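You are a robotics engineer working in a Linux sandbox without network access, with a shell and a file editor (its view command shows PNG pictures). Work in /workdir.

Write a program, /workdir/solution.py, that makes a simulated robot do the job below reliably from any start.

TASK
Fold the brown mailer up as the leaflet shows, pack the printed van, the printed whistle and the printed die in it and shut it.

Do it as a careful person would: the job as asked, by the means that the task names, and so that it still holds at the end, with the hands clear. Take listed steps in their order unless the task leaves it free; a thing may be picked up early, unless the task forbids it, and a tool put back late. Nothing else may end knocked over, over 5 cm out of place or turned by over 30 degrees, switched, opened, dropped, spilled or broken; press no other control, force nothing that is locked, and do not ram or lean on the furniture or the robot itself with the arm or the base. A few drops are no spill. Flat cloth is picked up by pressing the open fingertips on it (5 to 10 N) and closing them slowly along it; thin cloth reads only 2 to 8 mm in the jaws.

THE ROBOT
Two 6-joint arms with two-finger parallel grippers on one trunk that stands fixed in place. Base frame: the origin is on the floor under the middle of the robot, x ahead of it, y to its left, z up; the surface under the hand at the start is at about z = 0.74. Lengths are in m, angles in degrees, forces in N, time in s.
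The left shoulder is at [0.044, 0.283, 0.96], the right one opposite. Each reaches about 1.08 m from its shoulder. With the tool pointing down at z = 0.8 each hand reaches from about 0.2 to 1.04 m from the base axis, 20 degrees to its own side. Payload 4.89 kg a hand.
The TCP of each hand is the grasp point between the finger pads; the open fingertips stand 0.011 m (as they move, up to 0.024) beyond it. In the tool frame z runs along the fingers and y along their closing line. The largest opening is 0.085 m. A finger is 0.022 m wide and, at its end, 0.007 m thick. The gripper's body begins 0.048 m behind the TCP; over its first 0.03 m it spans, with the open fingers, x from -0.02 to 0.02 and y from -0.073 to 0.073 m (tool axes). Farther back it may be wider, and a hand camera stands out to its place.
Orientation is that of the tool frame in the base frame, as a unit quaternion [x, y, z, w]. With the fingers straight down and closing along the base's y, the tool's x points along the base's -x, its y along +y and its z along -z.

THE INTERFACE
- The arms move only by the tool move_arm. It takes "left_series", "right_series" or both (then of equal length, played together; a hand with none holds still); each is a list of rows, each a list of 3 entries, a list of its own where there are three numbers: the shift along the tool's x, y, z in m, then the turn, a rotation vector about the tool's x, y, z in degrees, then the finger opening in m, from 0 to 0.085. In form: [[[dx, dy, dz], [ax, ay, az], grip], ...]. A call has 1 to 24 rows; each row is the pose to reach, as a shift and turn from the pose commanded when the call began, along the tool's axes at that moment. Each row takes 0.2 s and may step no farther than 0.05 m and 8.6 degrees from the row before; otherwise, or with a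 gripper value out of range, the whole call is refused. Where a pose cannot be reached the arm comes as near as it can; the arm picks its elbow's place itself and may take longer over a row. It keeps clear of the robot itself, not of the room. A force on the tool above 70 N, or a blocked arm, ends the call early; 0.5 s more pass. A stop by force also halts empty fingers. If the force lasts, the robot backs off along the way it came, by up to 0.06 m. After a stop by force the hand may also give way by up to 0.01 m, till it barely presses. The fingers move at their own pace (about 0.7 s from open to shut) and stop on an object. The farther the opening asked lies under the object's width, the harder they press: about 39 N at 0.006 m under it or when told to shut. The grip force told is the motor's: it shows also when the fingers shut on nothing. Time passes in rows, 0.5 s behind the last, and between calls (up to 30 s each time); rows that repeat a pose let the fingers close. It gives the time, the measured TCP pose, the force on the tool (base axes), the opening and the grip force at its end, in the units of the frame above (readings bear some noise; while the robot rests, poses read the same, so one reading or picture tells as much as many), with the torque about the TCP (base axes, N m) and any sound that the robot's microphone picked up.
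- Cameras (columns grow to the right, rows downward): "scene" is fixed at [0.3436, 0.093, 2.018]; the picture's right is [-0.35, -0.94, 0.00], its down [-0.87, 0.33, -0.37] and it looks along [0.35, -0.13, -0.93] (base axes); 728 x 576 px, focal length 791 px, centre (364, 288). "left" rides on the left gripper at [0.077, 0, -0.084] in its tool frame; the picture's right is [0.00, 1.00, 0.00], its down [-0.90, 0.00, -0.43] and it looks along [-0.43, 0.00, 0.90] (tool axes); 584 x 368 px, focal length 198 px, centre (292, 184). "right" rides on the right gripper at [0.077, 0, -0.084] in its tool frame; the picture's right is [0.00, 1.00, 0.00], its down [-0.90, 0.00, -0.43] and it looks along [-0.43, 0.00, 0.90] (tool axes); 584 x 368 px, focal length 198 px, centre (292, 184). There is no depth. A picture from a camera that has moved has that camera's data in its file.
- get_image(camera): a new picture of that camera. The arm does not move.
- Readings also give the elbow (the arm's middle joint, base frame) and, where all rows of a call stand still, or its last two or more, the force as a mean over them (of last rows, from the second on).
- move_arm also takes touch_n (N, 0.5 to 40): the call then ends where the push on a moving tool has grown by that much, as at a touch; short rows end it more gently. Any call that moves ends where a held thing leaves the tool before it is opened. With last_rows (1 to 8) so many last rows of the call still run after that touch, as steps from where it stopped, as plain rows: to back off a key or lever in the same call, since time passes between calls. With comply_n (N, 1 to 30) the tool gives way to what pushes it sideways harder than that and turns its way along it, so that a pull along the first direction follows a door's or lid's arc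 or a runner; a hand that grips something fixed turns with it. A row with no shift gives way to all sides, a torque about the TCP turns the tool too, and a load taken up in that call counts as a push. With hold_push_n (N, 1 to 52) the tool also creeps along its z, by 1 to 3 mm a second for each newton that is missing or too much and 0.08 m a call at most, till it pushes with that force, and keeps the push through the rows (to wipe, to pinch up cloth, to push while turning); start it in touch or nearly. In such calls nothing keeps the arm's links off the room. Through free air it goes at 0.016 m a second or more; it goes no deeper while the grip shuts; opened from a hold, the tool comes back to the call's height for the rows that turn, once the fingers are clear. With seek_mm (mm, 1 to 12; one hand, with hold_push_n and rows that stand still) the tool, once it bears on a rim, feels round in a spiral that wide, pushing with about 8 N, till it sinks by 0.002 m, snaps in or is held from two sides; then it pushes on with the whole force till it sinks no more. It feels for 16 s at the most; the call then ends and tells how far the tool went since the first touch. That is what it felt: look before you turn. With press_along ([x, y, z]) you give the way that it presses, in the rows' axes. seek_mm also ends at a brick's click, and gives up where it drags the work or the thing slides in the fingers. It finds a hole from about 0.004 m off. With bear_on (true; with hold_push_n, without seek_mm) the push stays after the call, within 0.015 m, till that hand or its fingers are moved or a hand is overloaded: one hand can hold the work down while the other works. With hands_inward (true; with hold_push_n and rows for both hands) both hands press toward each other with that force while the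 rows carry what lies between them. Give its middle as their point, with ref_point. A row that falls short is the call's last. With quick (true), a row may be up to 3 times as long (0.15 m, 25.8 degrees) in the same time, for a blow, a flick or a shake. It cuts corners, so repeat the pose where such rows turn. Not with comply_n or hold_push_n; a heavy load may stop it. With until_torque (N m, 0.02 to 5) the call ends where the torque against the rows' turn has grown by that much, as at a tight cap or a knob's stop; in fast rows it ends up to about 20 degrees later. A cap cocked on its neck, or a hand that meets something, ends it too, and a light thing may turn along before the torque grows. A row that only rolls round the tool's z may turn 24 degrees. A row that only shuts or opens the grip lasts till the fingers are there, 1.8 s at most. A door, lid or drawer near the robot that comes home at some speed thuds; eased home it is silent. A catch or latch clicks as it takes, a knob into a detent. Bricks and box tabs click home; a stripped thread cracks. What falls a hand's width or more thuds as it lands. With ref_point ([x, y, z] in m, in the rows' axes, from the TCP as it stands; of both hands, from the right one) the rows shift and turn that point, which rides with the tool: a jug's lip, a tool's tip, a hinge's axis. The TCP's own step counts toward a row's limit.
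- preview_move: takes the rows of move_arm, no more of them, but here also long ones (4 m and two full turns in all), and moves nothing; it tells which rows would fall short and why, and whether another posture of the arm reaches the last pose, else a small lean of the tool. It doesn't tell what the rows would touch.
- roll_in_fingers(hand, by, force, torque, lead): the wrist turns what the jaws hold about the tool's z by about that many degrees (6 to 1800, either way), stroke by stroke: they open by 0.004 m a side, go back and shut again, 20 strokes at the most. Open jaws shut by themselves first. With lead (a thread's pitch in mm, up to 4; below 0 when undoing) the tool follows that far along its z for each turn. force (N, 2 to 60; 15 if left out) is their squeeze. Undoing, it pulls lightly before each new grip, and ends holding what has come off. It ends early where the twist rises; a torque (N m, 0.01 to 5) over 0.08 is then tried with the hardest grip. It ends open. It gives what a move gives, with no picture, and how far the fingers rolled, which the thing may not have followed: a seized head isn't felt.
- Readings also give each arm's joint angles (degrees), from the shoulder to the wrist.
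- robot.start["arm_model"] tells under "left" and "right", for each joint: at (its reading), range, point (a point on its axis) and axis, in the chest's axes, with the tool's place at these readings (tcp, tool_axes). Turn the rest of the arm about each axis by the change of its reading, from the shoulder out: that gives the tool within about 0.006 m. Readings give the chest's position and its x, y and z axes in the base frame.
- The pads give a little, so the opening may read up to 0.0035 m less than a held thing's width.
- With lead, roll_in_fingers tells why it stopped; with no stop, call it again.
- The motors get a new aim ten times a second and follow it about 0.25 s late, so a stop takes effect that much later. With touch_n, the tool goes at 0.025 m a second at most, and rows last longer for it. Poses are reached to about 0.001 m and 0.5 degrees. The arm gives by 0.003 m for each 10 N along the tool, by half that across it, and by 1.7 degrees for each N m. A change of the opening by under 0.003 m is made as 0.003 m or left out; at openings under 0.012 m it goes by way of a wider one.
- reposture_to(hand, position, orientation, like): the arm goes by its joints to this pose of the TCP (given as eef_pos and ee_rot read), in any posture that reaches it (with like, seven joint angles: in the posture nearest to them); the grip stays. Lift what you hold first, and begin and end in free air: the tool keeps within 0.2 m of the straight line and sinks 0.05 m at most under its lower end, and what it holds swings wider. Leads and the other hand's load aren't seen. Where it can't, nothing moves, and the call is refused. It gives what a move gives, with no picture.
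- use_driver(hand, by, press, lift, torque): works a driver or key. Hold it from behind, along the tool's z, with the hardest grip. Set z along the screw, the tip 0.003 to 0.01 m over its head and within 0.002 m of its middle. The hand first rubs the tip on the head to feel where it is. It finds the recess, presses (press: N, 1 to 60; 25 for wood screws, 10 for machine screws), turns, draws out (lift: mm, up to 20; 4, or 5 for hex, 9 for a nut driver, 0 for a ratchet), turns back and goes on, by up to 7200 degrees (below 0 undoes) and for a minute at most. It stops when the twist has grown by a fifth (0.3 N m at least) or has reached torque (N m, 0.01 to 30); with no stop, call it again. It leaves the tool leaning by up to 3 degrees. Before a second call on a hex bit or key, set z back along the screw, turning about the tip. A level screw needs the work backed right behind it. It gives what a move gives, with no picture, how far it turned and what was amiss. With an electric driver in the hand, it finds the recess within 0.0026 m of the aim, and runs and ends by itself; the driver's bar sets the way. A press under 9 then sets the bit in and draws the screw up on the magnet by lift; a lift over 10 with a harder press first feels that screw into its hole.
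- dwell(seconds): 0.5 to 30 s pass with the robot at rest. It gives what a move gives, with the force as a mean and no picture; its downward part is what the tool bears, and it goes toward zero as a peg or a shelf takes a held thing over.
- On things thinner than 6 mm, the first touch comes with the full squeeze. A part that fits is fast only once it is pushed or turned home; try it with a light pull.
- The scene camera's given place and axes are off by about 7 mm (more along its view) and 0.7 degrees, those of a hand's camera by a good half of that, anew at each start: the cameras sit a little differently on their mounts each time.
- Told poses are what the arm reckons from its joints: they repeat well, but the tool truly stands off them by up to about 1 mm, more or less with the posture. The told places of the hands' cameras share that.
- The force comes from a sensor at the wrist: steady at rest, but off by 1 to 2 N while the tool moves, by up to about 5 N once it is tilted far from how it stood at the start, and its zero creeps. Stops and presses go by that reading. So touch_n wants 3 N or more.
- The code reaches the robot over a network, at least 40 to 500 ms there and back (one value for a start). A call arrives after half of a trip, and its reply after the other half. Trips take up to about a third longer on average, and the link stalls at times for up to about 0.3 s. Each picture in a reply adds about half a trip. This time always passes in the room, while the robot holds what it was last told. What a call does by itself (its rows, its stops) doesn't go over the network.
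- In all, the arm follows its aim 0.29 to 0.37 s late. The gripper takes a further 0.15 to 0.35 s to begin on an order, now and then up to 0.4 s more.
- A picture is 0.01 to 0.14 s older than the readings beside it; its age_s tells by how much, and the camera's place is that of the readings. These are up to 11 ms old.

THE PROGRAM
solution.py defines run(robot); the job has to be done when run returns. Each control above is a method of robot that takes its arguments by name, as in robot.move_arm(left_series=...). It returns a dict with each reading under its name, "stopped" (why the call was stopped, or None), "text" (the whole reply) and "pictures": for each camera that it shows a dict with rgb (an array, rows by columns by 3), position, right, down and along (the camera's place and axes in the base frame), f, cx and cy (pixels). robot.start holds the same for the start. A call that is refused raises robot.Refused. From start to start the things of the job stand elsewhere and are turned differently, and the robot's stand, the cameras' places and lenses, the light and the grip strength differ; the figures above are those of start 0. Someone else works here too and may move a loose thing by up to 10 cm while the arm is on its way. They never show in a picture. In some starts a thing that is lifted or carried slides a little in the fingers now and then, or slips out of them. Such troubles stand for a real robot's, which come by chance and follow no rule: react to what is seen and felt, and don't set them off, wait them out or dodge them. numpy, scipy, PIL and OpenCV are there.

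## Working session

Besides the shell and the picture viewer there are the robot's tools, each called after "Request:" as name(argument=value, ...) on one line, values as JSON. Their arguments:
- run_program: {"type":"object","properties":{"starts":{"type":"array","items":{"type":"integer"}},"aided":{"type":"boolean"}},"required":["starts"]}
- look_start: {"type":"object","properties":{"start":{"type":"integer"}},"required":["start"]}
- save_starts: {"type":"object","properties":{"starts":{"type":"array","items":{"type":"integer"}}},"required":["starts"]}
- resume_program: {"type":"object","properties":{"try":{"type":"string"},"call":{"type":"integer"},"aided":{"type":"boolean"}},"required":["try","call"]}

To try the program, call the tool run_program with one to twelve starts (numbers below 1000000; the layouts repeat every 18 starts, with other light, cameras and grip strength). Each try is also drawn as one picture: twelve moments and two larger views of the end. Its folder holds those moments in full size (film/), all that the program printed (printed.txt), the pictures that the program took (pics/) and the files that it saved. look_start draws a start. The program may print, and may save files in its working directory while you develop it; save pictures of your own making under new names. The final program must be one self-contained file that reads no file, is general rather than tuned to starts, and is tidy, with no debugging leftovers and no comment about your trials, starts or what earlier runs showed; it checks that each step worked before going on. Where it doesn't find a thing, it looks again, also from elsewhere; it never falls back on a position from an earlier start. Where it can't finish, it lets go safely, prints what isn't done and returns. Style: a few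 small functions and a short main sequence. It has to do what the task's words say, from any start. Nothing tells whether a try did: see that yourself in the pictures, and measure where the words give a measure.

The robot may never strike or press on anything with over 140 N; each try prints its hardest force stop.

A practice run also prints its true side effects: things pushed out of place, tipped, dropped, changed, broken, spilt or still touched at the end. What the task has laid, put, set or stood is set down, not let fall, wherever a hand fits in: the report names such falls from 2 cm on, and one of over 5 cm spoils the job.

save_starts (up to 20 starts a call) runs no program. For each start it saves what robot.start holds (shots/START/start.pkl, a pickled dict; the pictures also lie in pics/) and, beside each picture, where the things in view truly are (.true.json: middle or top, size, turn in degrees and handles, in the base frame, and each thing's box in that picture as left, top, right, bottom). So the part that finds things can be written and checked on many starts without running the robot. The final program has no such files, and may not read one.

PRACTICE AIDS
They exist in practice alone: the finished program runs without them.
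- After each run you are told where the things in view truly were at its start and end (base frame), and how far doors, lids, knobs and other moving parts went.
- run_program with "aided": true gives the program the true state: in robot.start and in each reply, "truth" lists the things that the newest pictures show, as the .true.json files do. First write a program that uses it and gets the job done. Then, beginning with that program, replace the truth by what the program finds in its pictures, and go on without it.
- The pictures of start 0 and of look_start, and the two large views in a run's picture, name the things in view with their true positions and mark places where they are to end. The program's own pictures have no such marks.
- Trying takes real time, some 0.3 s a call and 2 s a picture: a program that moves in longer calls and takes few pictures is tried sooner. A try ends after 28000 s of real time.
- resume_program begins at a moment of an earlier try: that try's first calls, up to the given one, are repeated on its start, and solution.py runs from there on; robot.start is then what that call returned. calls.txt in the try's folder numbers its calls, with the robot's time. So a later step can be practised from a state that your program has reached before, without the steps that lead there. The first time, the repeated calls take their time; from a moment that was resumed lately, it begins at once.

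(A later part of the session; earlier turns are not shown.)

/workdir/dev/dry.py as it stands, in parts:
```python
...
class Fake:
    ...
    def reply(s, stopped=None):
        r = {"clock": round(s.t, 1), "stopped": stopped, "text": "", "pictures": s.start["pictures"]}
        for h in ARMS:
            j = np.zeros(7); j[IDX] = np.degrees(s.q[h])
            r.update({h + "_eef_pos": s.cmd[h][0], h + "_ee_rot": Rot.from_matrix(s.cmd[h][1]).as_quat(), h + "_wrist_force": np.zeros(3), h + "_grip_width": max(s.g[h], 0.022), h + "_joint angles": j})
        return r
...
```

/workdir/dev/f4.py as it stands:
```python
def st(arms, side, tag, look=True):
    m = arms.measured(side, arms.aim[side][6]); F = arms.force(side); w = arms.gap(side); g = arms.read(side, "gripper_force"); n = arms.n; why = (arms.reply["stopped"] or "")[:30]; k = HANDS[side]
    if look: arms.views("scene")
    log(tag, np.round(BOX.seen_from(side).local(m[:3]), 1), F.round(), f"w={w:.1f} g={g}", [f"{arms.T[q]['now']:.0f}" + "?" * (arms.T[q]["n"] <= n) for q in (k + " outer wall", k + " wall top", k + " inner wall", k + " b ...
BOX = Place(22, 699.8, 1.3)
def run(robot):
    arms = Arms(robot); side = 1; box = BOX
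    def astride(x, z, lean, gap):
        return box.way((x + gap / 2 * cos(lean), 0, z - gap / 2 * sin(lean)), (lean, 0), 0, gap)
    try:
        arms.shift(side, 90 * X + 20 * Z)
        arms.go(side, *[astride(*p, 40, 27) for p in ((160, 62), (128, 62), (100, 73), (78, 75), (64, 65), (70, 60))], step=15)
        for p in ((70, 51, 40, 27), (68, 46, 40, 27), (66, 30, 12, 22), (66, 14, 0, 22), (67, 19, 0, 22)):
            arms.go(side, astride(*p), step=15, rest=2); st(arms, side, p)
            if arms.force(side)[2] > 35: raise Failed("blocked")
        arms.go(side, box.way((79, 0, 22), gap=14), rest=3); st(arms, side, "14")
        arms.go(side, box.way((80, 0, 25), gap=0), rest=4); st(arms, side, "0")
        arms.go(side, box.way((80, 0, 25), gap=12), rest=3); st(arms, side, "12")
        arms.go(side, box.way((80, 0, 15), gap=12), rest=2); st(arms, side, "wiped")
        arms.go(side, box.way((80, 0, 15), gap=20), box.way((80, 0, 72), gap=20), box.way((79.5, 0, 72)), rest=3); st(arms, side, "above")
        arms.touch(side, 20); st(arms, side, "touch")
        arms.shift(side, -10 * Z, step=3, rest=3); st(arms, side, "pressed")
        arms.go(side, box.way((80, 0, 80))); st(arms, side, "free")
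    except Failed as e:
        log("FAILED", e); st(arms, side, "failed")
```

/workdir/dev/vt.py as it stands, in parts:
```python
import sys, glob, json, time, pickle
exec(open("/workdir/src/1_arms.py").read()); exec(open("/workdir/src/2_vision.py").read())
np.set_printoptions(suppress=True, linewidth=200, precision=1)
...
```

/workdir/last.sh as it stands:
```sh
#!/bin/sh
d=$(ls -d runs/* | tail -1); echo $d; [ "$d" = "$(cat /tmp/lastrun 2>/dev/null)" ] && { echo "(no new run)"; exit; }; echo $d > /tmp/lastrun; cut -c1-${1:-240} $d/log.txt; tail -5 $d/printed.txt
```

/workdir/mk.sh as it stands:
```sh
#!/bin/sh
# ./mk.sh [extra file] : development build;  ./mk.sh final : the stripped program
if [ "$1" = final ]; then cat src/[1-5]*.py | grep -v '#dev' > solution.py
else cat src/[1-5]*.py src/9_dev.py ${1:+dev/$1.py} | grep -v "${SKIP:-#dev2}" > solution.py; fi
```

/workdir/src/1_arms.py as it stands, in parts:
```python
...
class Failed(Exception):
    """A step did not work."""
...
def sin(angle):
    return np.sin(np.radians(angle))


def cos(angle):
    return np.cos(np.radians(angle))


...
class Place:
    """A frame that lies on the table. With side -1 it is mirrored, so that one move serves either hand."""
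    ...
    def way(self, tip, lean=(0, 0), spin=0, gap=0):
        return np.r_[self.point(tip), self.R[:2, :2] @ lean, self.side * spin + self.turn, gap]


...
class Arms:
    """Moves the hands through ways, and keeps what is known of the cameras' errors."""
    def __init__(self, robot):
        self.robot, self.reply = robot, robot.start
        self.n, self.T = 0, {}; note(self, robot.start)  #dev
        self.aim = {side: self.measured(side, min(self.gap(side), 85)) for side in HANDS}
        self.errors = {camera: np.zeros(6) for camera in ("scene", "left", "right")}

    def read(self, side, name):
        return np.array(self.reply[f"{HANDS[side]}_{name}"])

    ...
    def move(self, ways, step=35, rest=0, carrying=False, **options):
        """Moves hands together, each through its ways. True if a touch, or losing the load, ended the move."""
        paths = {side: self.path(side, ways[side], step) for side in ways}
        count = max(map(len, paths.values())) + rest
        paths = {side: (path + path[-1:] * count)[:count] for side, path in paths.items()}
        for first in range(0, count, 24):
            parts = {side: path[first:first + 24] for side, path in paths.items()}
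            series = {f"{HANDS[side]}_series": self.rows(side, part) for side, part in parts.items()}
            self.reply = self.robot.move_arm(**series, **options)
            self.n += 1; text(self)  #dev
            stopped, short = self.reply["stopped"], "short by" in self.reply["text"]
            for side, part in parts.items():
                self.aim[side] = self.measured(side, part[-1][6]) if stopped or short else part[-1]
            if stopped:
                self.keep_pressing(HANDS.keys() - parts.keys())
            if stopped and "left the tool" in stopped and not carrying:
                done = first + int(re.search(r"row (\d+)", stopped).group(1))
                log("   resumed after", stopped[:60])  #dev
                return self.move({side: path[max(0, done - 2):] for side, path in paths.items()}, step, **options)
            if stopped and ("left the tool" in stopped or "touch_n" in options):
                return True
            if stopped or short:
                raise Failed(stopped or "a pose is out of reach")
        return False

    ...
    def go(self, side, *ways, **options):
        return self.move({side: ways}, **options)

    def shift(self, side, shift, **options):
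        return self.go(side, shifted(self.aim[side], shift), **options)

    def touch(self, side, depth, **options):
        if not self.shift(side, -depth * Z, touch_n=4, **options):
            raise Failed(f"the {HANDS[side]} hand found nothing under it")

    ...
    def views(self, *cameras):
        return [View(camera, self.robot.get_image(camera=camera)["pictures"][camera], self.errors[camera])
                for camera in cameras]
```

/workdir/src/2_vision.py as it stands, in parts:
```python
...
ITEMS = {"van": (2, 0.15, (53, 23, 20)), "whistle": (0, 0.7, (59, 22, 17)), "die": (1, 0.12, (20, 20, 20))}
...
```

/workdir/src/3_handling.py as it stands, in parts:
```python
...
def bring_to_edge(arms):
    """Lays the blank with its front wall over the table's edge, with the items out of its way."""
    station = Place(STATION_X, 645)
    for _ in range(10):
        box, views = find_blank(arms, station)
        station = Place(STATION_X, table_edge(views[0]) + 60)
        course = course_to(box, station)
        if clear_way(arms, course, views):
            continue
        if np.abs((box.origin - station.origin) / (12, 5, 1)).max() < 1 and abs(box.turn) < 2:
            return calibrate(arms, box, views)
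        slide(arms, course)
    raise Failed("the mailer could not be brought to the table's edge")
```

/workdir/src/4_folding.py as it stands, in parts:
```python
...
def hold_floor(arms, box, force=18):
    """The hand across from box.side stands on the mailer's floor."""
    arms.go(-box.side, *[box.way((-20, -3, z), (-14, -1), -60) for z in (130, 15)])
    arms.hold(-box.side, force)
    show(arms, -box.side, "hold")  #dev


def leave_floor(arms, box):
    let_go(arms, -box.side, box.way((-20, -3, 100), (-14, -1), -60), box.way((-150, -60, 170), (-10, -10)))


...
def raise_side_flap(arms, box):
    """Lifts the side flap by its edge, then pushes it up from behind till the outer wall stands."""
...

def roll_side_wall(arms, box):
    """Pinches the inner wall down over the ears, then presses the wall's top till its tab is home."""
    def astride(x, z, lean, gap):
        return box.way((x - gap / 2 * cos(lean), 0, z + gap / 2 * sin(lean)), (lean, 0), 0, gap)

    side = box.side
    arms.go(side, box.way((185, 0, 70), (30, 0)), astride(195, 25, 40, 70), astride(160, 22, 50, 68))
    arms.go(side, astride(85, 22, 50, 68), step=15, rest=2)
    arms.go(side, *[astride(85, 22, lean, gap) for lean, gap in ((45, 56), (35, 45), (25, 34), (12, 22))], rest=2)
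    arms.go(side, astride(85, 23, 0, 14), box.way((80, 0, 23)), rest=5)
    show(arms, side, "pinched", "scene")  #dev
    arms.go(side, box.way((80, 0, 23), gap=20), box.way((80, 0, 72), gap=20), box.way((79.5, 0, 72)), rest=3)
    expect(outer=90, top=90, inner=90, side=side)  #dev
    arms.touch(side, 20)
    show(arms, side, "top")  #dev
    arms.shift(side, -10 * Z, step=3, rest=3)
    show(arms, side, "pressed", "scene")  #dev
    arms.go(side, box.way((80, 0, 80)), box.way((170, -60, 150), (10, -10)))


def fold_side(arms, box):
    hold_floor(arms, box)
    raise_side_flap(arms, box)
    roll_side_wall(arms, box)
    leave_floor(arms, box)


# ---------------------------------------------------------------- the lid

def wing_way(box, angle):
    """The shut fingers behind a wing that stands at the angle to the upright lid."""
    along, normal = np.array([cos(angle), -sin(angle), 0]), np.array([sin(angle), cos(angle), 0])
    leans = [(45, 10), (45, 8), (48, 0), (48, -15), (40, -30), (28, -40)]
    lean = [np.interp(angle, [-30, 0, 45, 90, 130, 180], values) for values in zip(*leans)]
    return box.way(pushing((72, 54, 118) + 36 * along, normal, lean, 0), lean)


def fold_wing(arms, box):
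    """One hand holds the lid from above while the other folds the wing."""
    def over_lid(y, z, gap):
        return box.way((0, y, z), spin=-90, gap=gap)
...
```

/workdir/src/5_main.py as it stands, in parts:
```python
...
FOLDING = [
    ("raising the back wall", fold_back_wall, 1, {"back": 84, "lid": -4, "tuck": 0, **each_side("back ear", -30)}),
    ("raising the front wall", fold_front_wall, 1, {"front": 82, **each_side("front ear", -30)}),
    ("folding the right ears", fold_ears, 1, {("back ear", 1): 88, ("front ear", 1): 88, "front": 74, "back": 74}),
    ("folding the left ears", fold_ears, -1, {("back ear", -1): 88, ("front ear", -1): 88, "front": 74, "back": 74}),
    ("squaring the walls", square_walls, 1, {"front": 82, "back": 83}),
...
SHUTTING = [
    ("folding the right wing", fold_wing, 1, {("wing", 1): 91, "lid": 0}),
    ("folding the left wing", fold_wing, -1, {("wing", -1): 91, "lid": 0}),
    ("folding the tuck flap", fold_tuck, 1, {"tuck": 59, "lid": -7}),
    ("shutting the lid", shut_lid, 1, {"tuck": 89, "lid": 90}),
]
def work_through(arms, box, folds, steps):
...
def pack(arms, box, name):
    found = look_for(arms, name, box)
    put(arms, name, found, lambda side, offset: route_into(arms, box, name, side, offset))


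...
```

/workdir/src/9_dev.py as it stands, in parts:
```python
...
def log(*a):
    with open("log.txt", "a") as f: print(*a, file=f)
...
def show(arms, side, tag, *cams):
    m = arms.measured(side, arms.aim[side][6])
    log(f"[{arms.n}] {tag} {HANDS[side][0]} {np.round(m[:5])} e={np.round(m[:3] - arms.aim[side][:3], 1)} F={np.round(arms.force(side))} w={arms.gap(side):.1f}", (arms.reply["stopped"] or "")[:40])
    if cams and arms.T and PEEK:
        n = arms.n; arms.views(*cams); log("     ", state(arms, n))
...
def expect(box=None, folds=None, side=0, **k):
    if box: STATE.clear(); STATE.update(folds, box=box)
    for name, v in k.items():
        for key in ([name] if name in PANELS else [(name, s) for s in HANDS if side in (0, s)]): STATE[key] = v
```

Request:
resume_program(try="039_start7", call=208, aided=true)

```text
start 7: the program ran to its end; ended at 470 s after 28 calls; force stops 0; side effects: mailer is still touched; picture: runs/045_start7/film.png
truly, at the start (base frame, m): brown mailer middle [0.868, 0.024, 0.741], turned 89.0 degrees; printed van middle [0.936, -0.245, 0.75], turned 165.0 degrees; brown mailer inside top [0.864, 0.024, 0.743], turned 89.0 degrees; printed whistle middle [0.971, -0.318, 0.748], turned 134.0 degrees; printed die middle [0.998, 0.239, 0.75], turned -23.0 degrees; brown mailer tuck flap middle [0.633, 0.029, 0.741], turned to -0.0 degrees (shut 90.0, open 0.0); brown mailer right lid wing middle [0.71, 0.121, 0.741], turned to 0.0 degrees (shut 90.0, open 0.0); brown mailer left lid wing middle [0.706, -0.065, 0.741], turned to 0.0 degrees (shut 90.0, open 0.0); brown mailer left inner wall middle [0.864, -0.152, 0.741], turned to -0.0 degrees (shut 90.0, open 0.0); brown mailer left back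 ear middle [0.786, -0.076, 0.741], turned to 0.0 degrees (shut 90.0, open 0.0); brown mailer lid middle [0.708, 0.028, 0.741], turned to -0.0 degrees (shut 90.0, open 0.0); brown mailer left wall top middle [0.864, -0.121, 0.741], turned to -0.0 degrees (shut 90.0, open 0.0); brown mailer left outer wall middle [0.865, -0.088, 0.741], turned to -0.0 degrees (shut 90.0, open 0.0); brown mailer right back ear middle [0.791, 0.128, 0.741], turned to 0.0 degrees (shut 90.0, open 0.0); brown mailer back wall middle [0.787, 0.026, 0.741], turned to -0.0 degrees (shut 90.0, open 0.0); brown mailer left front ear middle [0.944, -0.08, 0.741], turned to -0.0 degrees (shut 90.0, open 0.0)
truly, at the end (base frame, m): brown mailer middle [0.7, -0.022, 0.741], turned -89.0 degrees; printed van middle [0.936, -0.245, 0.75], turned 165.0 degrees; brown mailer inside top [0.704, -0.022, 0.743], turned -89.0 degrees; printed whistle middle [0.971, -0.318, 0.748], turned 134.0 degrees; printed die middle [0.998, 0.239, 0.75], turned -23.0 degrees; brown mailer right inner wall middle [0.703, -0.116, 0.803], turned to 60.9 degrees (shut 90.0, open 0.0); brown mailer front wall middle [0.645, -0.024, 0.77], turned to 82.5 degrees (shut 90.0, open 0.0); brown mailer left front ear middle [0.666, 0.056, 0.772], turned to 91.4 degrees (shut 90.0, open 0.0); brown mailer back wall middle [0.756, -0.021, 0.77], turned to 81.8 degrees (shut 90.0, open 0.0); brown mailer left back ear middle [0.732, 0.059, 0.772], turned to 87.2 degrees (shut 90.0, open 0.0); brown mailer right wall top middle [0.703, -0.142, 0.789], turned to 48.1 degrees (shut 90.0, open 0.0); brown mailer right lid wing middle [0.775, -0.114, 0.848], turned to 0.1 degrees (shut 90.0, open 0.0); brown mailer right front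 ear middle [0.669, -0.104, 0.772], turned to 89.0 degrees (shut 90.0, open 0.0); brown mailer right back ear middle [0.735, -0.102, 0.772], turned to 89.8 degrees (shut 90.0, open 0.0); brown mailer right outer wall middle [0.703, -0.124, 0.764], turned to 50.0 degrees (shut 90.0, open 0.0); brown mailer left outer wall middle [0.698, 0.09, 0.742], turned to 0.1 degrees (shut 90.0, open 0.0)
truly, parts that move: brown mailer tuck flap turns from 90 (shut) to 0 (open) degrees: -0 at the start, -0 to -0 on the way, -0 at the end; brown mailer right lid wing turns from 90 (shut) to 0 (open) degrees: 0 at the start, 0 to 0.1 on the way, 0.1 at the end; brown mailer left lid wing turns from 90 (shut) to 0 (open) degrees: 0 at the start, 0 to 0 on the way, 0 at the end; brown mailer left inner wall turns from 90 (shut) to 0 (open) degrees: -0 at the start, -0 to -0 on the way, -0 at the end; brown mailer left back ear turns from 90 (shut) to 0 (open) degrees: 0 at the start, 0 to 87.2 on the way, 87.2 at the end; brown mailer lid turns from 90 (shut) to 0 (open) degrees: -0 at the start, -0 to -0 on the way, -0 at the end; brown mailer left wall top turns from 90 (shut) to 0 (open) degrees: -0 at the start, -0 to -0 on the way, -0 at the end; brown mailer left outer wall turns from 90 (shut) to 0 (open) degrees: -0 at the start, -0 to 0.1 on the way, 0.1 at the end
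```

```bash
cd /workdir && ./last.sh
```

```text
runs/045_start7
(70, 51, 40, 27) [79.7  0.7 44.9] [-3. -0.  8.] w=28.0 g=2.9 ['88', '82', '48', '89', '91', '82', '82'] 
(68, 46, 40, 27) [77.1  1.  39. ] [-2.  2.  7.] w=28.0 g=1.7 ['88', '86', '54', '89', '89', '82', '82'] 
(66, 30, 12, 22) [76.   0.2 27.9] [-2.  1.  1.] w=21.1 g=1.3 ['89', '85', '75', '89', '89', '82', '82'] 
(66, 14, 0, 22) [75.9  0.3 14.9] [-4. -0.  2.] w=21.6 g=1.5 ['89', '84', '83', '89', '89', '82', '82'] 
(67, 19, 0, 22) [77.3 -0.4 18. ] [-2. -1. -2.] w=21.1 g=0.5 ['89', '82', '85', '89', '89', '82', '82'] 
14 [78.6  0.1 20.5] [-1.  0. -2.] w=13.6 g=2.1 ['89', '72', '102', '89', '89', '82', '82'] 
0 [80.6  0.5 22.5] [ 2.  1. -7.] w=9.1 g=18.8 ['90', '69', '111', '90', '90', '82', '82'] 
12 [79.5  0.7 24.2] [-3. -1. -2.] w=12.8 g=0.7 ['90', '70', '106', '89', '89', '82', '82'] 
wiped [78.8  0.8 14.9] [-3. -0.  2.] w=12.8 g=1.2 ['90', '70', '105', '89', '89', '82', '82'] 
above [79.   0.3 71.6] [-0. -1. -2.] w=0.0 g=27.2 ['90', '70', '105', '89', '89', '82', '82'] 
touch [79.3  0.4 62.7] [-1. -0. -0.] w=0.0 g=27.5 ['50', '52', '67', '88', '88', '82', '82'] stopped in row 1 (right hand):
pressed [77.7  0.6 61.1] [-3. -5. 18.] w=0.0 g=23.6 ['51', '51', '68', '91', '90', '82', '82'] 
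free [79.8 -0.  79.3] [-1. -0. -1.] w=0.0 g=26.9 ['50', '48', '61', '90', '89', '82', '82'] 
```

```bash
cd /workdir && python - <<'EOF'
s=open('dev/f4.py').read()
s=s[:s.index('def run')]+'''def run(robot):
    arms = Arms(robot); side = 1; box = BOX
    def astride(x, z, lean, gap):
        return box.way((x + gap / 2 * cos(lean), 0, z - gap / 2 * sin(lean)), (lean, 0), 0, gap)
    try:
        arms.shift(side, 90 * X + 20 * Z)
        arms.go(side, *[astride(*p, 40, 27) for p in ((160, 62), (128, 62), (100, 73), (78, 75), (64, 65), (70, 60), (70, 51), (68, 46))], step=15)
        arms.go(side, astride(66, 30, 12, 22), astride(66, 16, 0, 22), astride(67, 21, 0, 22), step=15, rest=1)
        arms.go(side, box.way((79, 0, 24), gap=14), rest=3); st(arms, side, "14")
        arms.go(side, box.way((80, 0, 24), gap=6), rest=4); st(arms, side, "6")
        for z in (20, 16, 12, 8):
            arms.go(side, box.way((80, 0, z), gap=6), rest=2); st(arms, side, z)
        arms.go(side, box.way((80, 0, 8), gap=12), rest=3); st(arms, side, "12")
        arms.go(side, box.way((80, 0, 15), gap=20), box.way((80, 0, 72), gap=20), box.way((79.5, 0, 72)), rest=3); st(arms, side, "above")
        arms.touch(side, 20); st(arms, side, "touch")
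        arms.shift(side, -10 * Z, step=3, rest=3); st(arms, side, "pressed")
        arms.go(side, box.way((80, 0, 80))); st(arms, side, "free")
    except Failed as e:
        log("FAILED", e); st(arms, side, "failed")
'''
open('dev/f4.py','w').write(s)
EOF
./mk.sh f4
```

```text
(no output)
```

Request:
resume_program(try="039_start7", call=208, aided=true)

```text
start 7: the program ran to its end; ended at 471 s after 27 calls; force stops 0; side effects: mailer is still touched; picture: runs/046_start7/film.png
truly, at the start (base frame, m): brown mailer middle [0.868, 0.024, 0.741], turned 89.0 degrees; printed van middle [0.936, -0.245, 0.75], turned 165.0 degrees; brown mailer inside top [0.864, 0.024, 0.743], turned 89.0 degrees; printed whistle middle [0.971, -0.318, 0.748], turned 134.0 degrees; printed die middle [0.998, 0.239, 0.75], turned -23.0 degrees; brown mailer tuck flap middle [0.633, 0.029, 0.741], turned to -0.0 degrees (shut 90.0, open 0.0); brown mailer right lid wing middle [0.71, 0.121, 0.741], turned to 0.0 degrees (shut 90.0, open 0.0); brown mailer left lid wing middle [0.706, -0.065, 0.741], turned to 0.0 degrees (shut 90.0, open 0.0); brown mailer left inner wall middle [0.864, -0.152, 0.741], turned to -0.0 degrees (shut 90.0, open 0.0); brown mailer left back ear middle [0.786, -0.076, 0.741], turned to 0.0 degrees (shut 90.0, open 0.0); brown mailer lid middle [0.708, 0.028, 0.741], turned to -0.0 degrees (shut 90.0, open 0.0); brown mailer left wall top middle [0.864, -0.121, 0.741], turned to -0.0 degrees (shut 90.0, open 0.0); brown mailer left outer wall middle [0.865, -0.088, 0.741], turned to -0.0 degrees (shut 90.0, open 0.0); brown mailer right back ear middle [0.791, 0.128, 0.741], turned to 0.0 degrees (shut 90.0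, open 0.0); brown mailer back wall middle [0.787, 0.026, 0.741], turned to -0.0 degrees (shut 90.0, open 0.0); brown mailer left front ear middle [0.944, -0.08, 0.741], turned to -0.0 degrees (shut 90.0, open 0.0)
truly, at the end (base frame, m): brown mailer middle [0.701, -0.022, 0.741], turned -89.0 degrees; printed van middle [0.936, -0.245, 0.75], turned 165.0 degrees; brown mailer inside top [0.705, -0.022, 0.743], turned -89.0 degrees; printed whistle middle [0.971, -0.318, 0.748], turned 134.0 degrees; printed die middle [0.998, 0.239, 0.75], turned -23.0 degrees; brown mailer right wall top middle [0.703, -0.103, 0.8], turned to 85.1 degrees (shut 90.0, open 0.0); brown mailer front wall middle [0.649, -0.024, 0.77], turned to 88.3 degrees (shut 90.0, open 0.0); brown mailer left front ear middle [0.67, 0.056, 0.77], turned to 91.4 degrees (shut 90.0, open 0.0); brown mailer back wall middle [0.754, -0.021, 0.771], turned to 88.1 degrees (shut 90.0, open 0.0); brown mailer right lid wing middle [0.763, -0.114, 0.849], turned to 0.1 degrees (shut 90.0, open 0.0); brown mailer left back ear middle [0.73, 0.059, 0.77], turned to 87.2 degrees (shut 90.0, open 0.0); brown mailer right inner wall middle [0.703, -0.099, 0.772], turned to 94.1 degrees (shut 90.0, open 0.0); brown mailer right outer wall middle [0.703, -0.106, 0.771], turned to 89.5 degrees (shut 90.0, open 0.0); brown mailer right front ear middle [0.673, -0.103, 0.77], turned to 89.4 degrees (shut 90.0, open 0.0); brown mailer right back ear middle [0.733, -0.102, 0.77], turned to 89.4 degrees (shut 90.0, open 0.0); brown mailer left outer wall middle [0.699, 0.09, 0.742], turned to 0.2 degrees (shut 90.0, open 0.0)
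truly, parts that move: brown mailer tuck flap turns from 90 (shut) to 0 (open) degrees: -0 at the start, -0 to -0 on the way, -0 at the end; brown mailer right lid wing turns from 90 (shut) to 0 (open) degrees: 0 at the start, 0 to 0.1 on the way, 0.1 at the end; brown mailer left lid wing turns from 90 (shut) to 0 (open) degrees: 0 at the start, 0 to 0 on the way, 0 at the end; brown mailer left inner wall turns from 90 (shut) to 0 (open) degrees: -0 at the start, -0 to -0 on the way, -0 at the end; brown mailer left back ear turns from 90 (shut) to 0 (open) degrees: 0 at the start, 0 to 87.2 on the way, 87.2 at the end; brown mailer lid turns from 90 (shut) to 0 (open) degrees: -0 at the start, -0 to -0 on the way, -0 at the end; brown mailer left wall top turns from 90 (shut) to 0 (open) degrees: -0 at the start, -0 to -0 on the way, -0 at the end; brown mailer left outer wall turns from 90 (shut) to 0 (open) degrees: -0 at the start, -0 to 0.3 on the way, 0.2 at the end
```

```bash
cd /workdir && ./last.sh
```

```text
runs/046_start7
   resumed after stopped in row 4 (right hand): the held thing left the tool;
   resumed after stopped in row 1 (right hand): the held thing left the tool;
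14 [79.  -0.2 23.7] [-2. -1. -2.] w=14.1 g=2.6 ['89', '72', '101', '89', '89', '82', '82'] 
6 [80.   0.4 23.3] [-1. -1. -0.] w=9.1 g=17.0 ['90', '69', '111', '90', '90', '82', '82'] 
20 [80.   0.4 23.3] [-0. -2.  6.] w=9.1 g=17.2 ['90', '69', '111', '90', '90', '82', '82'] 
16 [80.   0.5 23.2] [ 1. -5. 16.] w=9.1 g=17.2 ['90', '70', '110', '90', '90', '82', '82'] 
12 [79.9  0.9 22.2] [ 1. -7. 21.] w=9.1 g=17.2 ['90', '75', '106', '90', '90', '82', '82'] 
8 [79.8  1.5 19.1] [ 1. -4. 23.] w=9.1 g=17.4 ['90', '77', '103', '90', '90', '82', '82'] 
12 [79.9 -0.3  6.7] [-1.  0. -1.] w=11.5 g=0.1 ['90', '76', '103', '89', '89', '82', '82'] 
above [79.4  0.2 70.9] [-1. -1. -2.] w=0.0 g=25.8 ['90', '76', '103', '89', '89', '82', '82'] 
touch [79.   0.5 61.7] [-1. -0.  0.] w=0.0 g=26.6 ['90', '78', '101', '89', '89', '82', '82'] stopped in row 1 (right hand):
    24 ['heard: click']
pressed [79.   0.8 60.8] [-1. -3. 16.] w=0.0 g=23.3 ['90', '84', '96', '89', '89', '83', '88'] 
free [80.7 -0.9 79.7] [-1. -1. -1.] w=0.0 g=26.1 ['90', '85', '94', '89', '89', '88', '88'] 
```

```bash
cd /workdir && cp -r src /tmp/src_bak_046 && python - <<'EOF'
import re
def sub(path, old, new):
    s=open(path).read(); assert s.count(old)==1, (path, old, s.count(old)); open(path,'w').write(s.replace(old,new))
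s=open('src/4_folding.py').read()
a=s.index('def roll_side_wall'); b=s.index('# ---------------------------------------------------------------- the lid')
s=s[:a]+'''def roll_side_wall(arms, box):
    """Folds the wall's top and the inner wall down over the ears and presses the tab home. True if it clicked."""
    def astride(x, z, lean=40, gap=27):
        return box.way((x + gap / 2 * cos(lean), 0, z - gap / 2 * sin(lean)), (lean, 0), 0, gap)

    def upright(z, gap, x=80):
        return box.way((x, 0, z), gap=gap)

    side, clicks = box.side, arms.clicks
    expect(outer=None, top=None, inner=None, side=side)  #dev
    # The inner fingertip stays close to the top at first, so that the top's crease takes its share of the fold.
    arms.go(side, box.way((185, 0, 70), (30, 0)), astride(160, 62))
    arms.go(side, astride(128, 62), astride(100, 73), astride(78, 75), astride(64, 65), astride(70, 60), astride(70, 51),
            astride(68, 46), astride(66, 30, 12, 22), astride(66, 16, 0, 22), astride(67, 21, 0, 22), step=15, rest=1)
    show(arms, side, "rolled", "scene")  #dev
    # Rising while the fingers close eases the tab over the floor; wiping down then draws it into its slot.
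    arms.go(side, upright(24, 14, 79), rest=3)
    arms.go(side, upright(24, 6), rest=4)
    show(arms, side, "pinched", "scene")  #dev
    arms.go(side, upright(8, 6), step=4, rest=2)
    show(arms, side, "wiped", "scene")  #dev
    arms.go(side, upright(8, 12), rest=3)
    arms.go(side, upright(15, 20), upright(72, 20), upright(72, 0, 79.5), rest=3)
    expect(outer=90, top=90, inner=90, side=side)  #dev
    arms.touch(side, 20)
    arms.shift(side, -14 * Z, step=3, rest=3)
    show(arms, side, "pressed", "scene")  #dev
    arms.go(side, upright(85, 0), box.way((170, -30, 130), (20, -10)))
    return arms.clicks > clicks


def fold_side(arms, box):
    hold_floor(arms, box)
    raise_side_flap(arms, box)
    if not any(roll_side_wall(arms, box) for _ in range(3)):
        raise Failed("its tab did not click home")
    leave_floor(arms, box)


'''+s[b:]
open('src/4_folding.py','w').write(s)
sub('src/1_arms.py','        self.robot, self.reply = robot, robot.start\n','        self.robot, self.reply, self.clicks = robot, robot.start, 0\n')
sub('src/1_arms.py','            stopped, short =','            self.clicks += len(re.findall("heard:.*click", self.reply["text"]))\n            stopped, short =')
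sub('src/3_handling.py','for _ in range(10):','for _ in range(16):')
EOF
cat > dev/f5.py <<'EOF'
def run(robot):
    arms = Arms(robot); box = Place(22, 699.8, 1.3); folds = {}
    for s in FOLDING[:6]: folds.update(s[3])
    try:
        arms.shift(1, 90 * X + 20 * Z)
        log(roll_side_wall(arms, box)); leave_floor(arms, box)
        box, folds = work_through(arms, box, folds, FOLDING[6:])
        for name in ITEMS:
            pack(arms, box, name)
        box, folds = work_through(arms, box, folds, SHUTTING)
    except Failed as trouble:
        log("FAILED", arms.n, trouble); arms.views("scene", "left", "right")
EOF
./mk.sh f5; cat dev/dry.py
```

```text
"""Dry run of solution.py: kinematics only, with vision replaced by the nominal state.  dry.py edge [wall]"""
import sys, os, pickle, numpy as np, json, cv2
sys.path.insert(0, "/workdir/dev")
from kin import *
ns = {}; EDGE = float(sys.argv[1]) if len(sys.argv) > 1 else 585; WALL = float(sys.argv[2]) if len(sys.argv) > 2 else 590
def distances(pts, ang):
    out = {}; folds = {k: v or 0 for k, v in ang.items() if k != "box"}
    for (n, (_, _, _, poly)), c in zip(ns["PANELS"].items(), ns["panel_corners"](folds)):
        if n in ang and ang[n] is None: continue
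        k = len(poly); mid = (c[:k] + c[k:]) / 2; A = np.linalg.lstsq(np.c_[poly, np.ones(k)], mid, rcond=None)[0]
        q = (pts - A[2]) @ np.column_stack([A[0], A[1], np.cross(A[0], A[1])])
        d = np.array([max(0, -cv2.pointPolygonTest(np.float32(poly), (float(a), float(b)), True)) for a, b in q[:, :2]])
        out[n] = np.hypot(d, q[:, 2]) - 1.5
    return out
class Fake:
    class Refused(Exception): pass
    def __init__(s, start=11):
        s.start = pickle.load(open(f"/workdir/shots/{start}/start.pkl", "rb")); s.start.pop("truth", None); s.n = 0; s.t = 0
        s.q = {h: np.radians(np.array(s.start[h + "_joint angles"])[IDX]) for h in ARMS}; s.g = {h: 0.085 for h in ARMS}
        s.cmd = {h: (np.array(s.start[h + "_eef_pos"]), Rot.from_quat(s.start[h + "_ee_rot"]).as_matrix()) for h in ARMS}
    def reply(s, stopped=None):
        r = {"clock": round(s.t, 1), "stopped": stopped, "text": "", "pictures": s.start["pictures"]}
        for h in ARMS:
            j = np.zeros(7); j[IDX] = np.degrees(s.q[h])
            r.update({h + "_eef_pos": s.cmd[h][0], h + "_ee_rot": Rot.from_matrix(s.cmd[h][1]).as_quat(), h + "_wrist_force": np.zeros(3), h + "_grip_width": max(s.g[h], 0.022), h + "_joint angles": j})
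        return r
    def get_image(s, camera): s.n += 1; return s.reply()
    def move_arm(s, left_series=None, right_series=None, **kw):
        s.n += 1; ser = {h: v for h, v in (("left", left_series), ("right", right_series)) if v}
        base = dict(s.cmd); worst = (1, 0, 0); notes = {}; stopped = None
        for i in range(len(next(iter(ser.values())))):
            s.t += 0.2
            for h, rows in ser.items():
                d, a, g = rows[i]; p0, R0 = base[h]; p, R = p0 + R0 @ d, R0 @ Rot.from_rotvec(a, degrees=True).as_matrix()
                if np.linalg.norm(p - s.cmd[h][0]) > 0.05 or np.degrees(Rot.from_matrix(R.T @ s.cmd[h][1]).magnitude()) > 8.6: notes["step"] = i
                s.q[h], e, ea = ARMS[h].ik(s.q[h], p, R); s.cmd[h] = (p, R); s.g[h] = g; q = np.degrees(s.q[h])
                if e > 0.001 or ea > 0.5: notes[h + " short"] = (i, round(e * 1000), round(ea), np.round(q))
                elif q[2] < 12 or abs(q[5]) > 171 or not 15 < q[4] < 165: notes[h + " limit"] = (i, np.round(q))
                c, r, nm = ARMS[h].spheres(s.q[h], g); low = np.where(c[:, 0] + r > EDGE / 1000, c[:, 2] - r - 0.74, 1); low[[n == "pad" for n in nm]] = 1
                if (c[:, 1] - r).min() < -WALL / 1000 + 0.03: notes["wall"] = (i, round((c[:, 1] - r).min(), 3))
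                if low.min() < 0.002: notes[h + " low"] = (i, nm[low.argmin()], round(low.min() * 1000))
                if ns.get("STATE"):
                    pts = ns["STATE"]["box"].seen_from(1).local((c - [0, 0, 0.74]) @ ns["TO_BASE"] * 1000); keep = np.array([n not in ("fore", "w1", "w2") for n in nm])
                    for pn, dist in distances(pts[keep], ns["STATE"]).items():
                        dist = dist - r[keep] * 1000; names = np.array(nm)[keep]
                        if pn == "floor" or ns["STATE"].get(pn, 0) == 0 or not os.environ.get("PADS"): dist[(names == "pad") | (names == "finger")] = 9
                        key = h[0] + ">" + ns["short"](pn)
                        if dist.min() < min(1, notes.get(key, (0, 9))[1]): notes[key] = (i, round(dist.min()), str(names[dist.argmin()]))
                if "touch_n" in kw and p[2] < p0[2] - 1e-3 and p[2] + 0.0242 * R[2, 2] - 0.011 * abs(R[2, 0]) < 0.7405:
                    s.cmd[h] = (p + [0, 0, 0.741 - (p[2] + 0.0242 * R[2, 2] - 0.011 * abs(R[2, 0]))], R); stopped = "touch"; notes.pop(h + " low", None)
            worst = min(worst, clearance(s.q["left"], s.g["left"], s.q["right"], s.g["right"]))
            if stopped: break
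        if kw.get("touch_n", 9) < 5: stopped = "touch"
        if worst[0] < 0.015: notes["arms"] = (round(worst[0] * 1000), *worst[1:])
        if notes: print(" ", s.n, sys._getframe(2).f_code.co_name, sys._getframe(3).f_code.co_name, str(notes).replace("'", "").replace("array", "").replace("  ", " ").replace("np.float64", ""))
        return s.reply(stopped)
if __name__ == "__main__":
    os.makedirs("/tmp/dry", exist_ok=True); src = open("/workdir/solution.py").read(); os.chdir("/tmp/dry")
    exec(src, ns); P = ns["Place"]; box = P(ns["STATION_X"], EDGE + 60); only = os.environ.get("ONLY", "")
    ns["log"] = lambda *a: print(*a) if a[0] in ("==", "FAILED") else None
    ns["fit_mailer"] = lambda views, box, folds, *a, **k: (box, folds, 1); ns["Arms"].press = lambda s, side, *a: s.aim[side]
    items = {"van": P(330, 900, 60), "whistle": P(427, 1043, -80), "die": P(-200, 1005, 40)}; ns["find_item"] = lambda v, n: (items[n], items[n].origin); ns["find_item"].last = 0
    ns["bring_to_edge"] = lambda arms: (ns["step_back"](arms, box), ns["calibrate"](arms, box, []), ns["step_back"](arms, box))[1]
    ns["run"](Fake())
```

Request:
resume_program(try="039_start7", call=208, aided=true)

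```text
start 7: the program ran to its end; ended at 763 s after 167 calls; force stops 0; side effects: none; picture: runs/047_start7/film.png
truly, at the start (base frame, m): brown mailer middle [0.868, 0.024, 0.741], turned 89.0 degrees; printed van middle [0.936, -0.245, 0.75], turned 165.0 degrees; brown mailer inside top [0.864, 0.024, 0.743], turned 89.0 degrees; printed whistle middle [0.971, -0.318, 0.748], turned 134.0 degrees; printed die middle [0.998, 0.239, 0.75], turned -23.0 degrees; brown mailer tuck flap middle [0.633, 0.029, 0.741], turned to -0.0 degrees (shut 90.0, open 0.0); brown mailer right lid wing middle [0.71, 0.121, 0.741], turned to 0.0 degrees (shut 90.0, open 0.0); brown mailer left lid wing middle [0.706, -0.065, 0.741], turned to 0.0 degrees (shut 90.0, open 0.0); brown mailer left inner wall middle [0.864, -0.152, 0.741], turned to -0.0 degrees (shut 90.0, open 0.0); brown mailer left back ear middle [0.786, -0.076, 0.741], turned to 0.0 degrees (shut 90.0, open 0.0); brown mailer lid middle [0.708, 0.028, 0.741], turned to -0.0 degrees (shut 90.0, open 0.0); brown mailer left wall top middle [0.864, -0.121, 0.741], turned to -0.0 degrees (shut 90.0, open 0.0); brown mailer left outer wall middle [0.865, -0.088, 0.741], turned to -0.0 degrees (shut 90.0, open 0.0); brown mailer right back ear middle [0.791, 0.128, 0.741], turned to 0.0 degrees (shut 90.0, open 0.0); brown mailer back wall middle [0.787, 0.026, 0.741], turned to -0.0 degrees (shut 90.0, open 0.0); brown mailer left front ear middle [0.944, -0.08, 0.741], turned to -0.0 degrees (shut 90.0, open 0.0)
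truly, at the end (base frame, m): brown mailer middle [0.711, -0.035, 0.741], turned -87.0 degrees; printed van middle [0.725, -0.053, 0.753], turned -179.0 degrees; brown mailer inside top [0.715, -0.035, 0.743], turned -87.0 degrees; printed whistle middle [0.719, -0.01, 0.751], turned -174.0 degrees; printed die middle [0.685, -0.041, 0.753], turned 2.0 degrees; brown mailer right lid wing middle [0.721, -0.106, 0.831], turned to 92.9 degrees (shut 90.0, open 0.0); brown mailer right wall top middle [0.715, -0.115, 0.8], turned to 84.3 degrees (shut 90.0, open 0.0); brown mailer left lid wing middle [0.714, 0.036, 0.831], turned to 92.8 degrees (shut 90.0, open 0.0); brown mailer tuck flap middle [0.684, -0.036, 0.888], turned to 50.4 degrees (shut 90.0, open 0.0); brown mailer left wall top middle [0.707, 0.045, 0.799], turned to 93.2 degrees (shut 90.0, open 0.0); brown mailer right outer wall middle [0.715, -0.118, 0.771], turned to 89.5 degrees (shut 90.0, open 0.0); brown mailer right inner wall middle [0.715, -0.111, 0.772], turned to 95.0 degrees (shut 90.0, open 0.0); brown mailer left outer wall middle [0.707, 0.048, 0.771], turned to 89.5 degrees (shut 90.0, open 0.0); brown mailer left inner wall middle [0.708, 0.041, 0.771], turned to 86.0 degrees (shut 90.0, open 0.0); brown mailer lid middle [0.735, -0.034, 0.842], turned to 31.0 degrees (shut 90.0, open 0.0); brown mailer front wall middle [0.66, -0.037, 0.77], turned to 90.6 degrees (shut 90.0, open 0.0)
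truly, parts that move: brown mailer tuck flap turns from 90 (shut) to 0 (open) degrees: -0 at the start, -0.7 to 116.4 on the way, 50.4 at the end; brown mailer right lid wing turns from 90 (shut) to 0 (open) degrees: 0 at the start, 0 to 172 on the way, 92.9 at the end; brown mailer left lid wing turns from 90 (shut) to 0 (open) degrees: 0 at the start, 0 to 172 on the way, 92.8 at the end; brown mailer left inner wall turns from 90 (shut) to 0 (open) degrees: -0 at the start, -0 to 109.3 on the way, 86 at the end; brown mailer left back ear turns from 90 (shut) to 0 (open) degrees: 0 at the start, 0 to 89.7 on the way, 89.4 at the end; brown mailer lid turns from 90 (shut) to 0 (open) degrees: -0 at the start, -31.2 to 86.6 on the way, 31 at the end; brown mailer left wall top turns from 90 (shut) to 0 (open) degrees: -0 at the start, -0 to 97.8 on the way, 93.2 at the end; brown mailer left outer wall turns from 90 (shut) to 0 (open) degrees: -0 at the start, -0 to 90.4 on the way, 89.5 at the end
```

```bash
cd /workdir && ./last.sh 200
```

```text
runs/047_start7
[3] rolled r [ 99. 701.  20.   0.  -0.] e=[-0.5 -0.1 -0.6] F=[-3. -1. -2.] w=21.1 
      bw=82 fw=82 lbe=87 lfe=92 rbe=89 rfe=89 riw=89 row=89 rwt=78 | 22 700 1 tilt 0
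[6] pinched r [102. 702.  23.  -0.   0.] e=[ 0.5  0.6 -1. ] F=[ 3.  1. -1.] w=9.1 
      bw=81 fw=82 lbe=87 lfe=91 rbe=90 rfe=90 riw=111 row=90 rwt=69 | 23 700 1 tilt 0
[8] wiped r [102. 703.  22.  -0.  -0.] e=[ 0.2  0.9 14. ] F=[ 6. -9. 29.] w=9.1 
      bw=82 fw=82 lbe=87 lfe=91 rbe=90 rfe=90 riw=107 row=90 rwt=74 | 22 700 1 tilt 0
    13 ['heard: click']
[13] pressed r [101. 702.  60.   0.   0.] e=[-0.3 -0.2 12.4] F=[-0. -9. 25.] w=0.0 
      bw=82 fw=83 lbe=87 lfe=91 rbe=90 rfe=89 riw=96 row=90 rwt=84 | 22 700 2 tilt 0
True
== rolling the left wall over
[21] hold r [ 42. 698.   4.  14.  -1.] e=[-0.2  0.   8.5] F=[ 0. -4. 17.] w=0.0 
[30] raised l [-168.  674.   47.    0.    0.] e=[-2.   0.1  1.1] F=[-4.  1.  3.] w=0.0 
      bw=88 fw=88 lbe=87? lfe=91? liw=42 lwt=14 l=-6 rbe=89 rfe=89 riw=94 row=90 rwt=85 | 23 702 2 tilt 0
[34] back l [-163.  684.   75.  -25.   -1.] e=[-0.1 -1.1  0.1] F=[ 1. -1. -1.] w=0.0 
      bw=88 fw=88 lbe=87? lfe=91 liw=24 lwt=1 l=-6 rbe=89 rfe=89 riw=94 row=90 rwt=85 | 23 702 2 tilt 0
[37] rolled l [-53. 698.  22.  -0.  -0.] e=[2.9 0.3 0.9] F=[9. 2. 2.] w=22.1 
      bw=88 fw=89 lbe=89 lfe=89 liw=63 low=89 lwt=98 l=-6? rbe=89? rfe=89 riw=94 row=90 rwt=85 | 21 702 2 tilt 0
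[40] pinched l [-59. 698.  24.   0.  -0.] e=[-1.5 -0.3  0.1] F=[-2.  0.  1.] w=9.6 
      bw=88 fw=89 lbe=90 lfe=90 liw=109 low=90 lwt=71 l=-6? rbe=89? rfe=89 riw=94 row=90 rwt=85 | 20 702 2 tilt 0
    42 ['heard: click']
[42] wiped l [-59. 699.  18.   0.  -0.] e=[-1.4  1.1  9.6] F=[-4. -4. 19.] w=9.6 
      bw=89 fw=89 lbe=90 lfe=90 liw=99 low=90 lwt=81 l=-6? rbe=89? rfe=89 riw=94 row=90 rwt=85 | 20 702 2 tilt 0
[48] pressed l [-57. 698.  60.  -0.  -0.] e=[ 0.2  0.7 12.5] F=[ 1. -4. 25.] w=0.0 
      bw=89 fw=89 lbe=90? lfe=90 liw=85 low=90 lwt=95 l=-6? rbe=89 rfe=89 riw=94 row=90 rwt=85 | 21 702 2 tilt 0
[55] t=541.3 SEEN [ 19.  701.3] 1.9 m=0.64 b=86 l=8 t=-14 rbe=84 lbe=90 f=80 rfe=80 lfe=91 ro=98 rt=93 ri=92 lo=96 lt=86 li=90
     true bw=89? fw=89 lbe=89 lfe=89 liw=85 low=90 lwt=95 l=-6? rbe=89? rfe=89 riw=94 row=90 rwt=85 tf=-1 | 21 702 2 tilt 0
   over van 110 (array([244.7, 938. ,   0. ]), -15, 4.9) true 245 936 10 -15 tilt 0
   over van 45 (array([245.4, 939.6,   0. ]), -14, 7.3) true 245 936 10 -15 tilt 0
[68] gripped r [245. 935.   4.  -0. -12.] e=[ 0.5  0.3 -1.3] F=[-1. -1. -1.] w=27.2 
[69] carried r [ 40. 713.  23.   0. -14.] e=[-0.2  0.1 -0.7] F=[-2. -2. -0.] w=27.2 
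[70] down r [ 40. 713.   8.   0. -14.] e=[0. 0. 0.] F=[-2. -1.  0.] w=27.2 stopped in row 1 (right hand): the force
   over whistle 110 (array([319. , 973.6,   0. ]), -49, 1.3) true 318 971 8 -46 tilt 0
   over whistle 45 (array([320.3, 974.4,   0. ]), -51, 1.0) true 318 971 8 -46 tilt 0
[85] gripped r [311. 968.   7.   0. -12.] e=[0.3 1.  0.3] F=[-1. -1. -1.] w=22.4 
[87] carried r [ -2. 703.  24.   1. -14.] e=[ 0.9  0.3 -0. ] F=[-1. -1. -1.] w=22.4 
[88] down r [ -2. 703.  11.   1. -14.] e=[0. 0. 0.] F=[-2. -0. -0.] w=22.4 stopped in row 1 (right hand): the force
   over die 110 (array([-241.3,  995.8,    0. ]), -23, 2.8) true -239 998 10 -23 tilt 0
   over die 45 (array([-240.5,  996. ,    0. ]), -21, 2.6) true -239 998 10 -23 tilt 0
[103] gripped l [-242.  995.    7.    0.  -12.] e=[-1.8 -0.5  1.1] F=[ 2. -1. -0.] w=20.3 
[105] carried l [ 28. 674.  25.   0.   0.] e=[-0.3 -0.7  0.7] F=[ 1. -0. -1.] w=20.0 
[106] down l [ 27. 674.  11.   0.   0.] e=[0. 0. 0.] F=[ 1. -0. -1.] w=20.0 stopped in row 1 (left hand): the force 
== folding the right wing
[110] pinched l [ 17. 756. 147.  -0.   0.] e=[-0.5  0.5  0.6] F=[ 1.  0. -1.] w=2.9 
[112] top r [ 54. 743. 117.  30. -38.] e=[-0.4 -1.4 -0.5] F=[-0. -3.  2.] w=0.0 
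      bw=90 fw=89 lbe=89? lfe=89? liw=85 low=90 lwt=95 l=1 rbe=89? rfe=89? riw=94? rlw=172 row=90 rwt=85 | 21 704 2 tilt 0
[119] t=659.2 SEEN [ 19.2 703. ] 2.2 m=0.60 b=87 l=10 t=-21 rbe=78 lbe=85 f=80 rfe=81 lfe=92 ro=97 rt=91 ri=90 lo=96 lt=85 li=90 rw=99
     true bw=90? fw=90 lbe=89? lfe=89 liw=85 low=90 lwt=95 rbe=89? rfe=89? riw=94 rlw=93 row=90 rwt=85 | 21 703 2 tilt 0
== folding the left wing
[121] pinched r [ 17. 756. 146.  -0.  -0.] e=[-0.3 -0.6  0.2] F=[-0. -1. -1.] w=2.9 
[123] top l [-20. 742. 118. -27. -40.] e=[-0.7 -0.8  0.4] F=[ 1. -3.  2.] w=0.0 
      bw=90 fw=90 lbe=89? lfe=89? liw=85 llw=172 low=90 lwt=95 l=1 rbe=89? rfe=89? riw=94 rlw=93 row=90? rwt=85 | 22 706 2 tilt 0
[130] t=688.9 SEEN [ 19.7 704.7] 2.5 m=0.62 b=88 l=7 t=-19 rbe=77 lbe=82 f=75 rfe=78 lfe=95 ro=98 rt=91 ri=90 lo=96 lt=92 li=96 rw=99 lw=101
     true bw=90? fw=90 lbe=89? lfe=89? liw=85 llw=93 low=90 lwt=95 rbe=89? rfe=89? riw=94 rlw=93 row=90 rwt=85 | 21 705 2 tilt 0
== folding the tuck flap
[135] hold l [-62. 707.  59. -33.  -2.] e=[-0.3  0.4  8.9] F=[ 1. -6. 18.] w=0.0 
[137] pinched r [ 17. 756. 172.  -0.   0.] e=[-0.1 -0.5  0.8] F=[-1. -1. -0.] w=2.9 
[145] t=723.3 SEEN [ 27.  711.2] 3.5 m=0.67 b=89 l=2 t=48 rbe=79 lbe=83 f=74 rfe=80 lfe=94 ro=98 rt=91 ri=90 lo=96 lt=86 li=90 rw=105 lw=103
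     true bw=90? fw=90 lbe=89? lfe=89? liw=86 llw=93 low=90 lwt=94 l=-7 rbe=89? rfe=89? riw=94 rlw=93 row=90 rwt=85 tf=58 | 29 711 3 tilt 0
== shutting the lid
[151] hold l [-54. 712.  59. -33.  -2.] e=[-0.2  0.3 10.6] F=[ 0. -6. 20.] w=0.0 
[154] 53 r [ 28. 689.  99.   1. -21.] e=[-0.1 -2.1  0.8] F=[-1. -4.  1.] w=32.3 
      bw=89 fw=90 lbe=89? lfe=89? liw=86 llw=93 low=90 lwt=94 l=55 rbe=89? rfe=89? riw=95 rlw=93 row=90? rwt=85 tf=106 | 31 712 3 tilt 0
[156] 72 r [ 29. 681.  77.   2. -32.] e=[ 0.2 -1.1  2.3] F=[-2. -3.  2.] w=32.8 
      bw=89 fw=90 lbe=89? lfe=89? liw=86 llw=93 low=90 lwt=94 l=70 rbe=89? rfe=89? riw=95 rlw=93 row=90? rwt=85 tf=102 | 31 712 3 tilt 0
[160] home r [ 29. 675.  63.   0.  -0.] e=[-0.2  0.2  5.4] F=[ 1. -3. 12.] w=0.0 
      bw=91 fw=91 lbe=89? lfe=89? liw=86 llw=93 low=90 lwt=93 l=87 rbe=89? rfe=89? riw=95 rlw=93 row=90? rwt=84 tf=41 | 35 711 3 tilt 0
[167] t=762.5 SEEN [ 33.4 708.2] 2.6 m=0.55 b=107 l=81 t=103 rbe=92 lbe=91 f=89 rfe=81 lfe=82 ro=97 rt=92 ri=94 lo=89 lt=91 li=96 rw=91 lw=91
     true bw=91? fw=91 lbe=89? lfe=89? liw=86 llw=93 low=90 lwt=93 l=31 rbe=89? rfe=89? riw=95 rlw=93 row=90 rwt=84 tf=50 | 35 711 3 tilt 0
```

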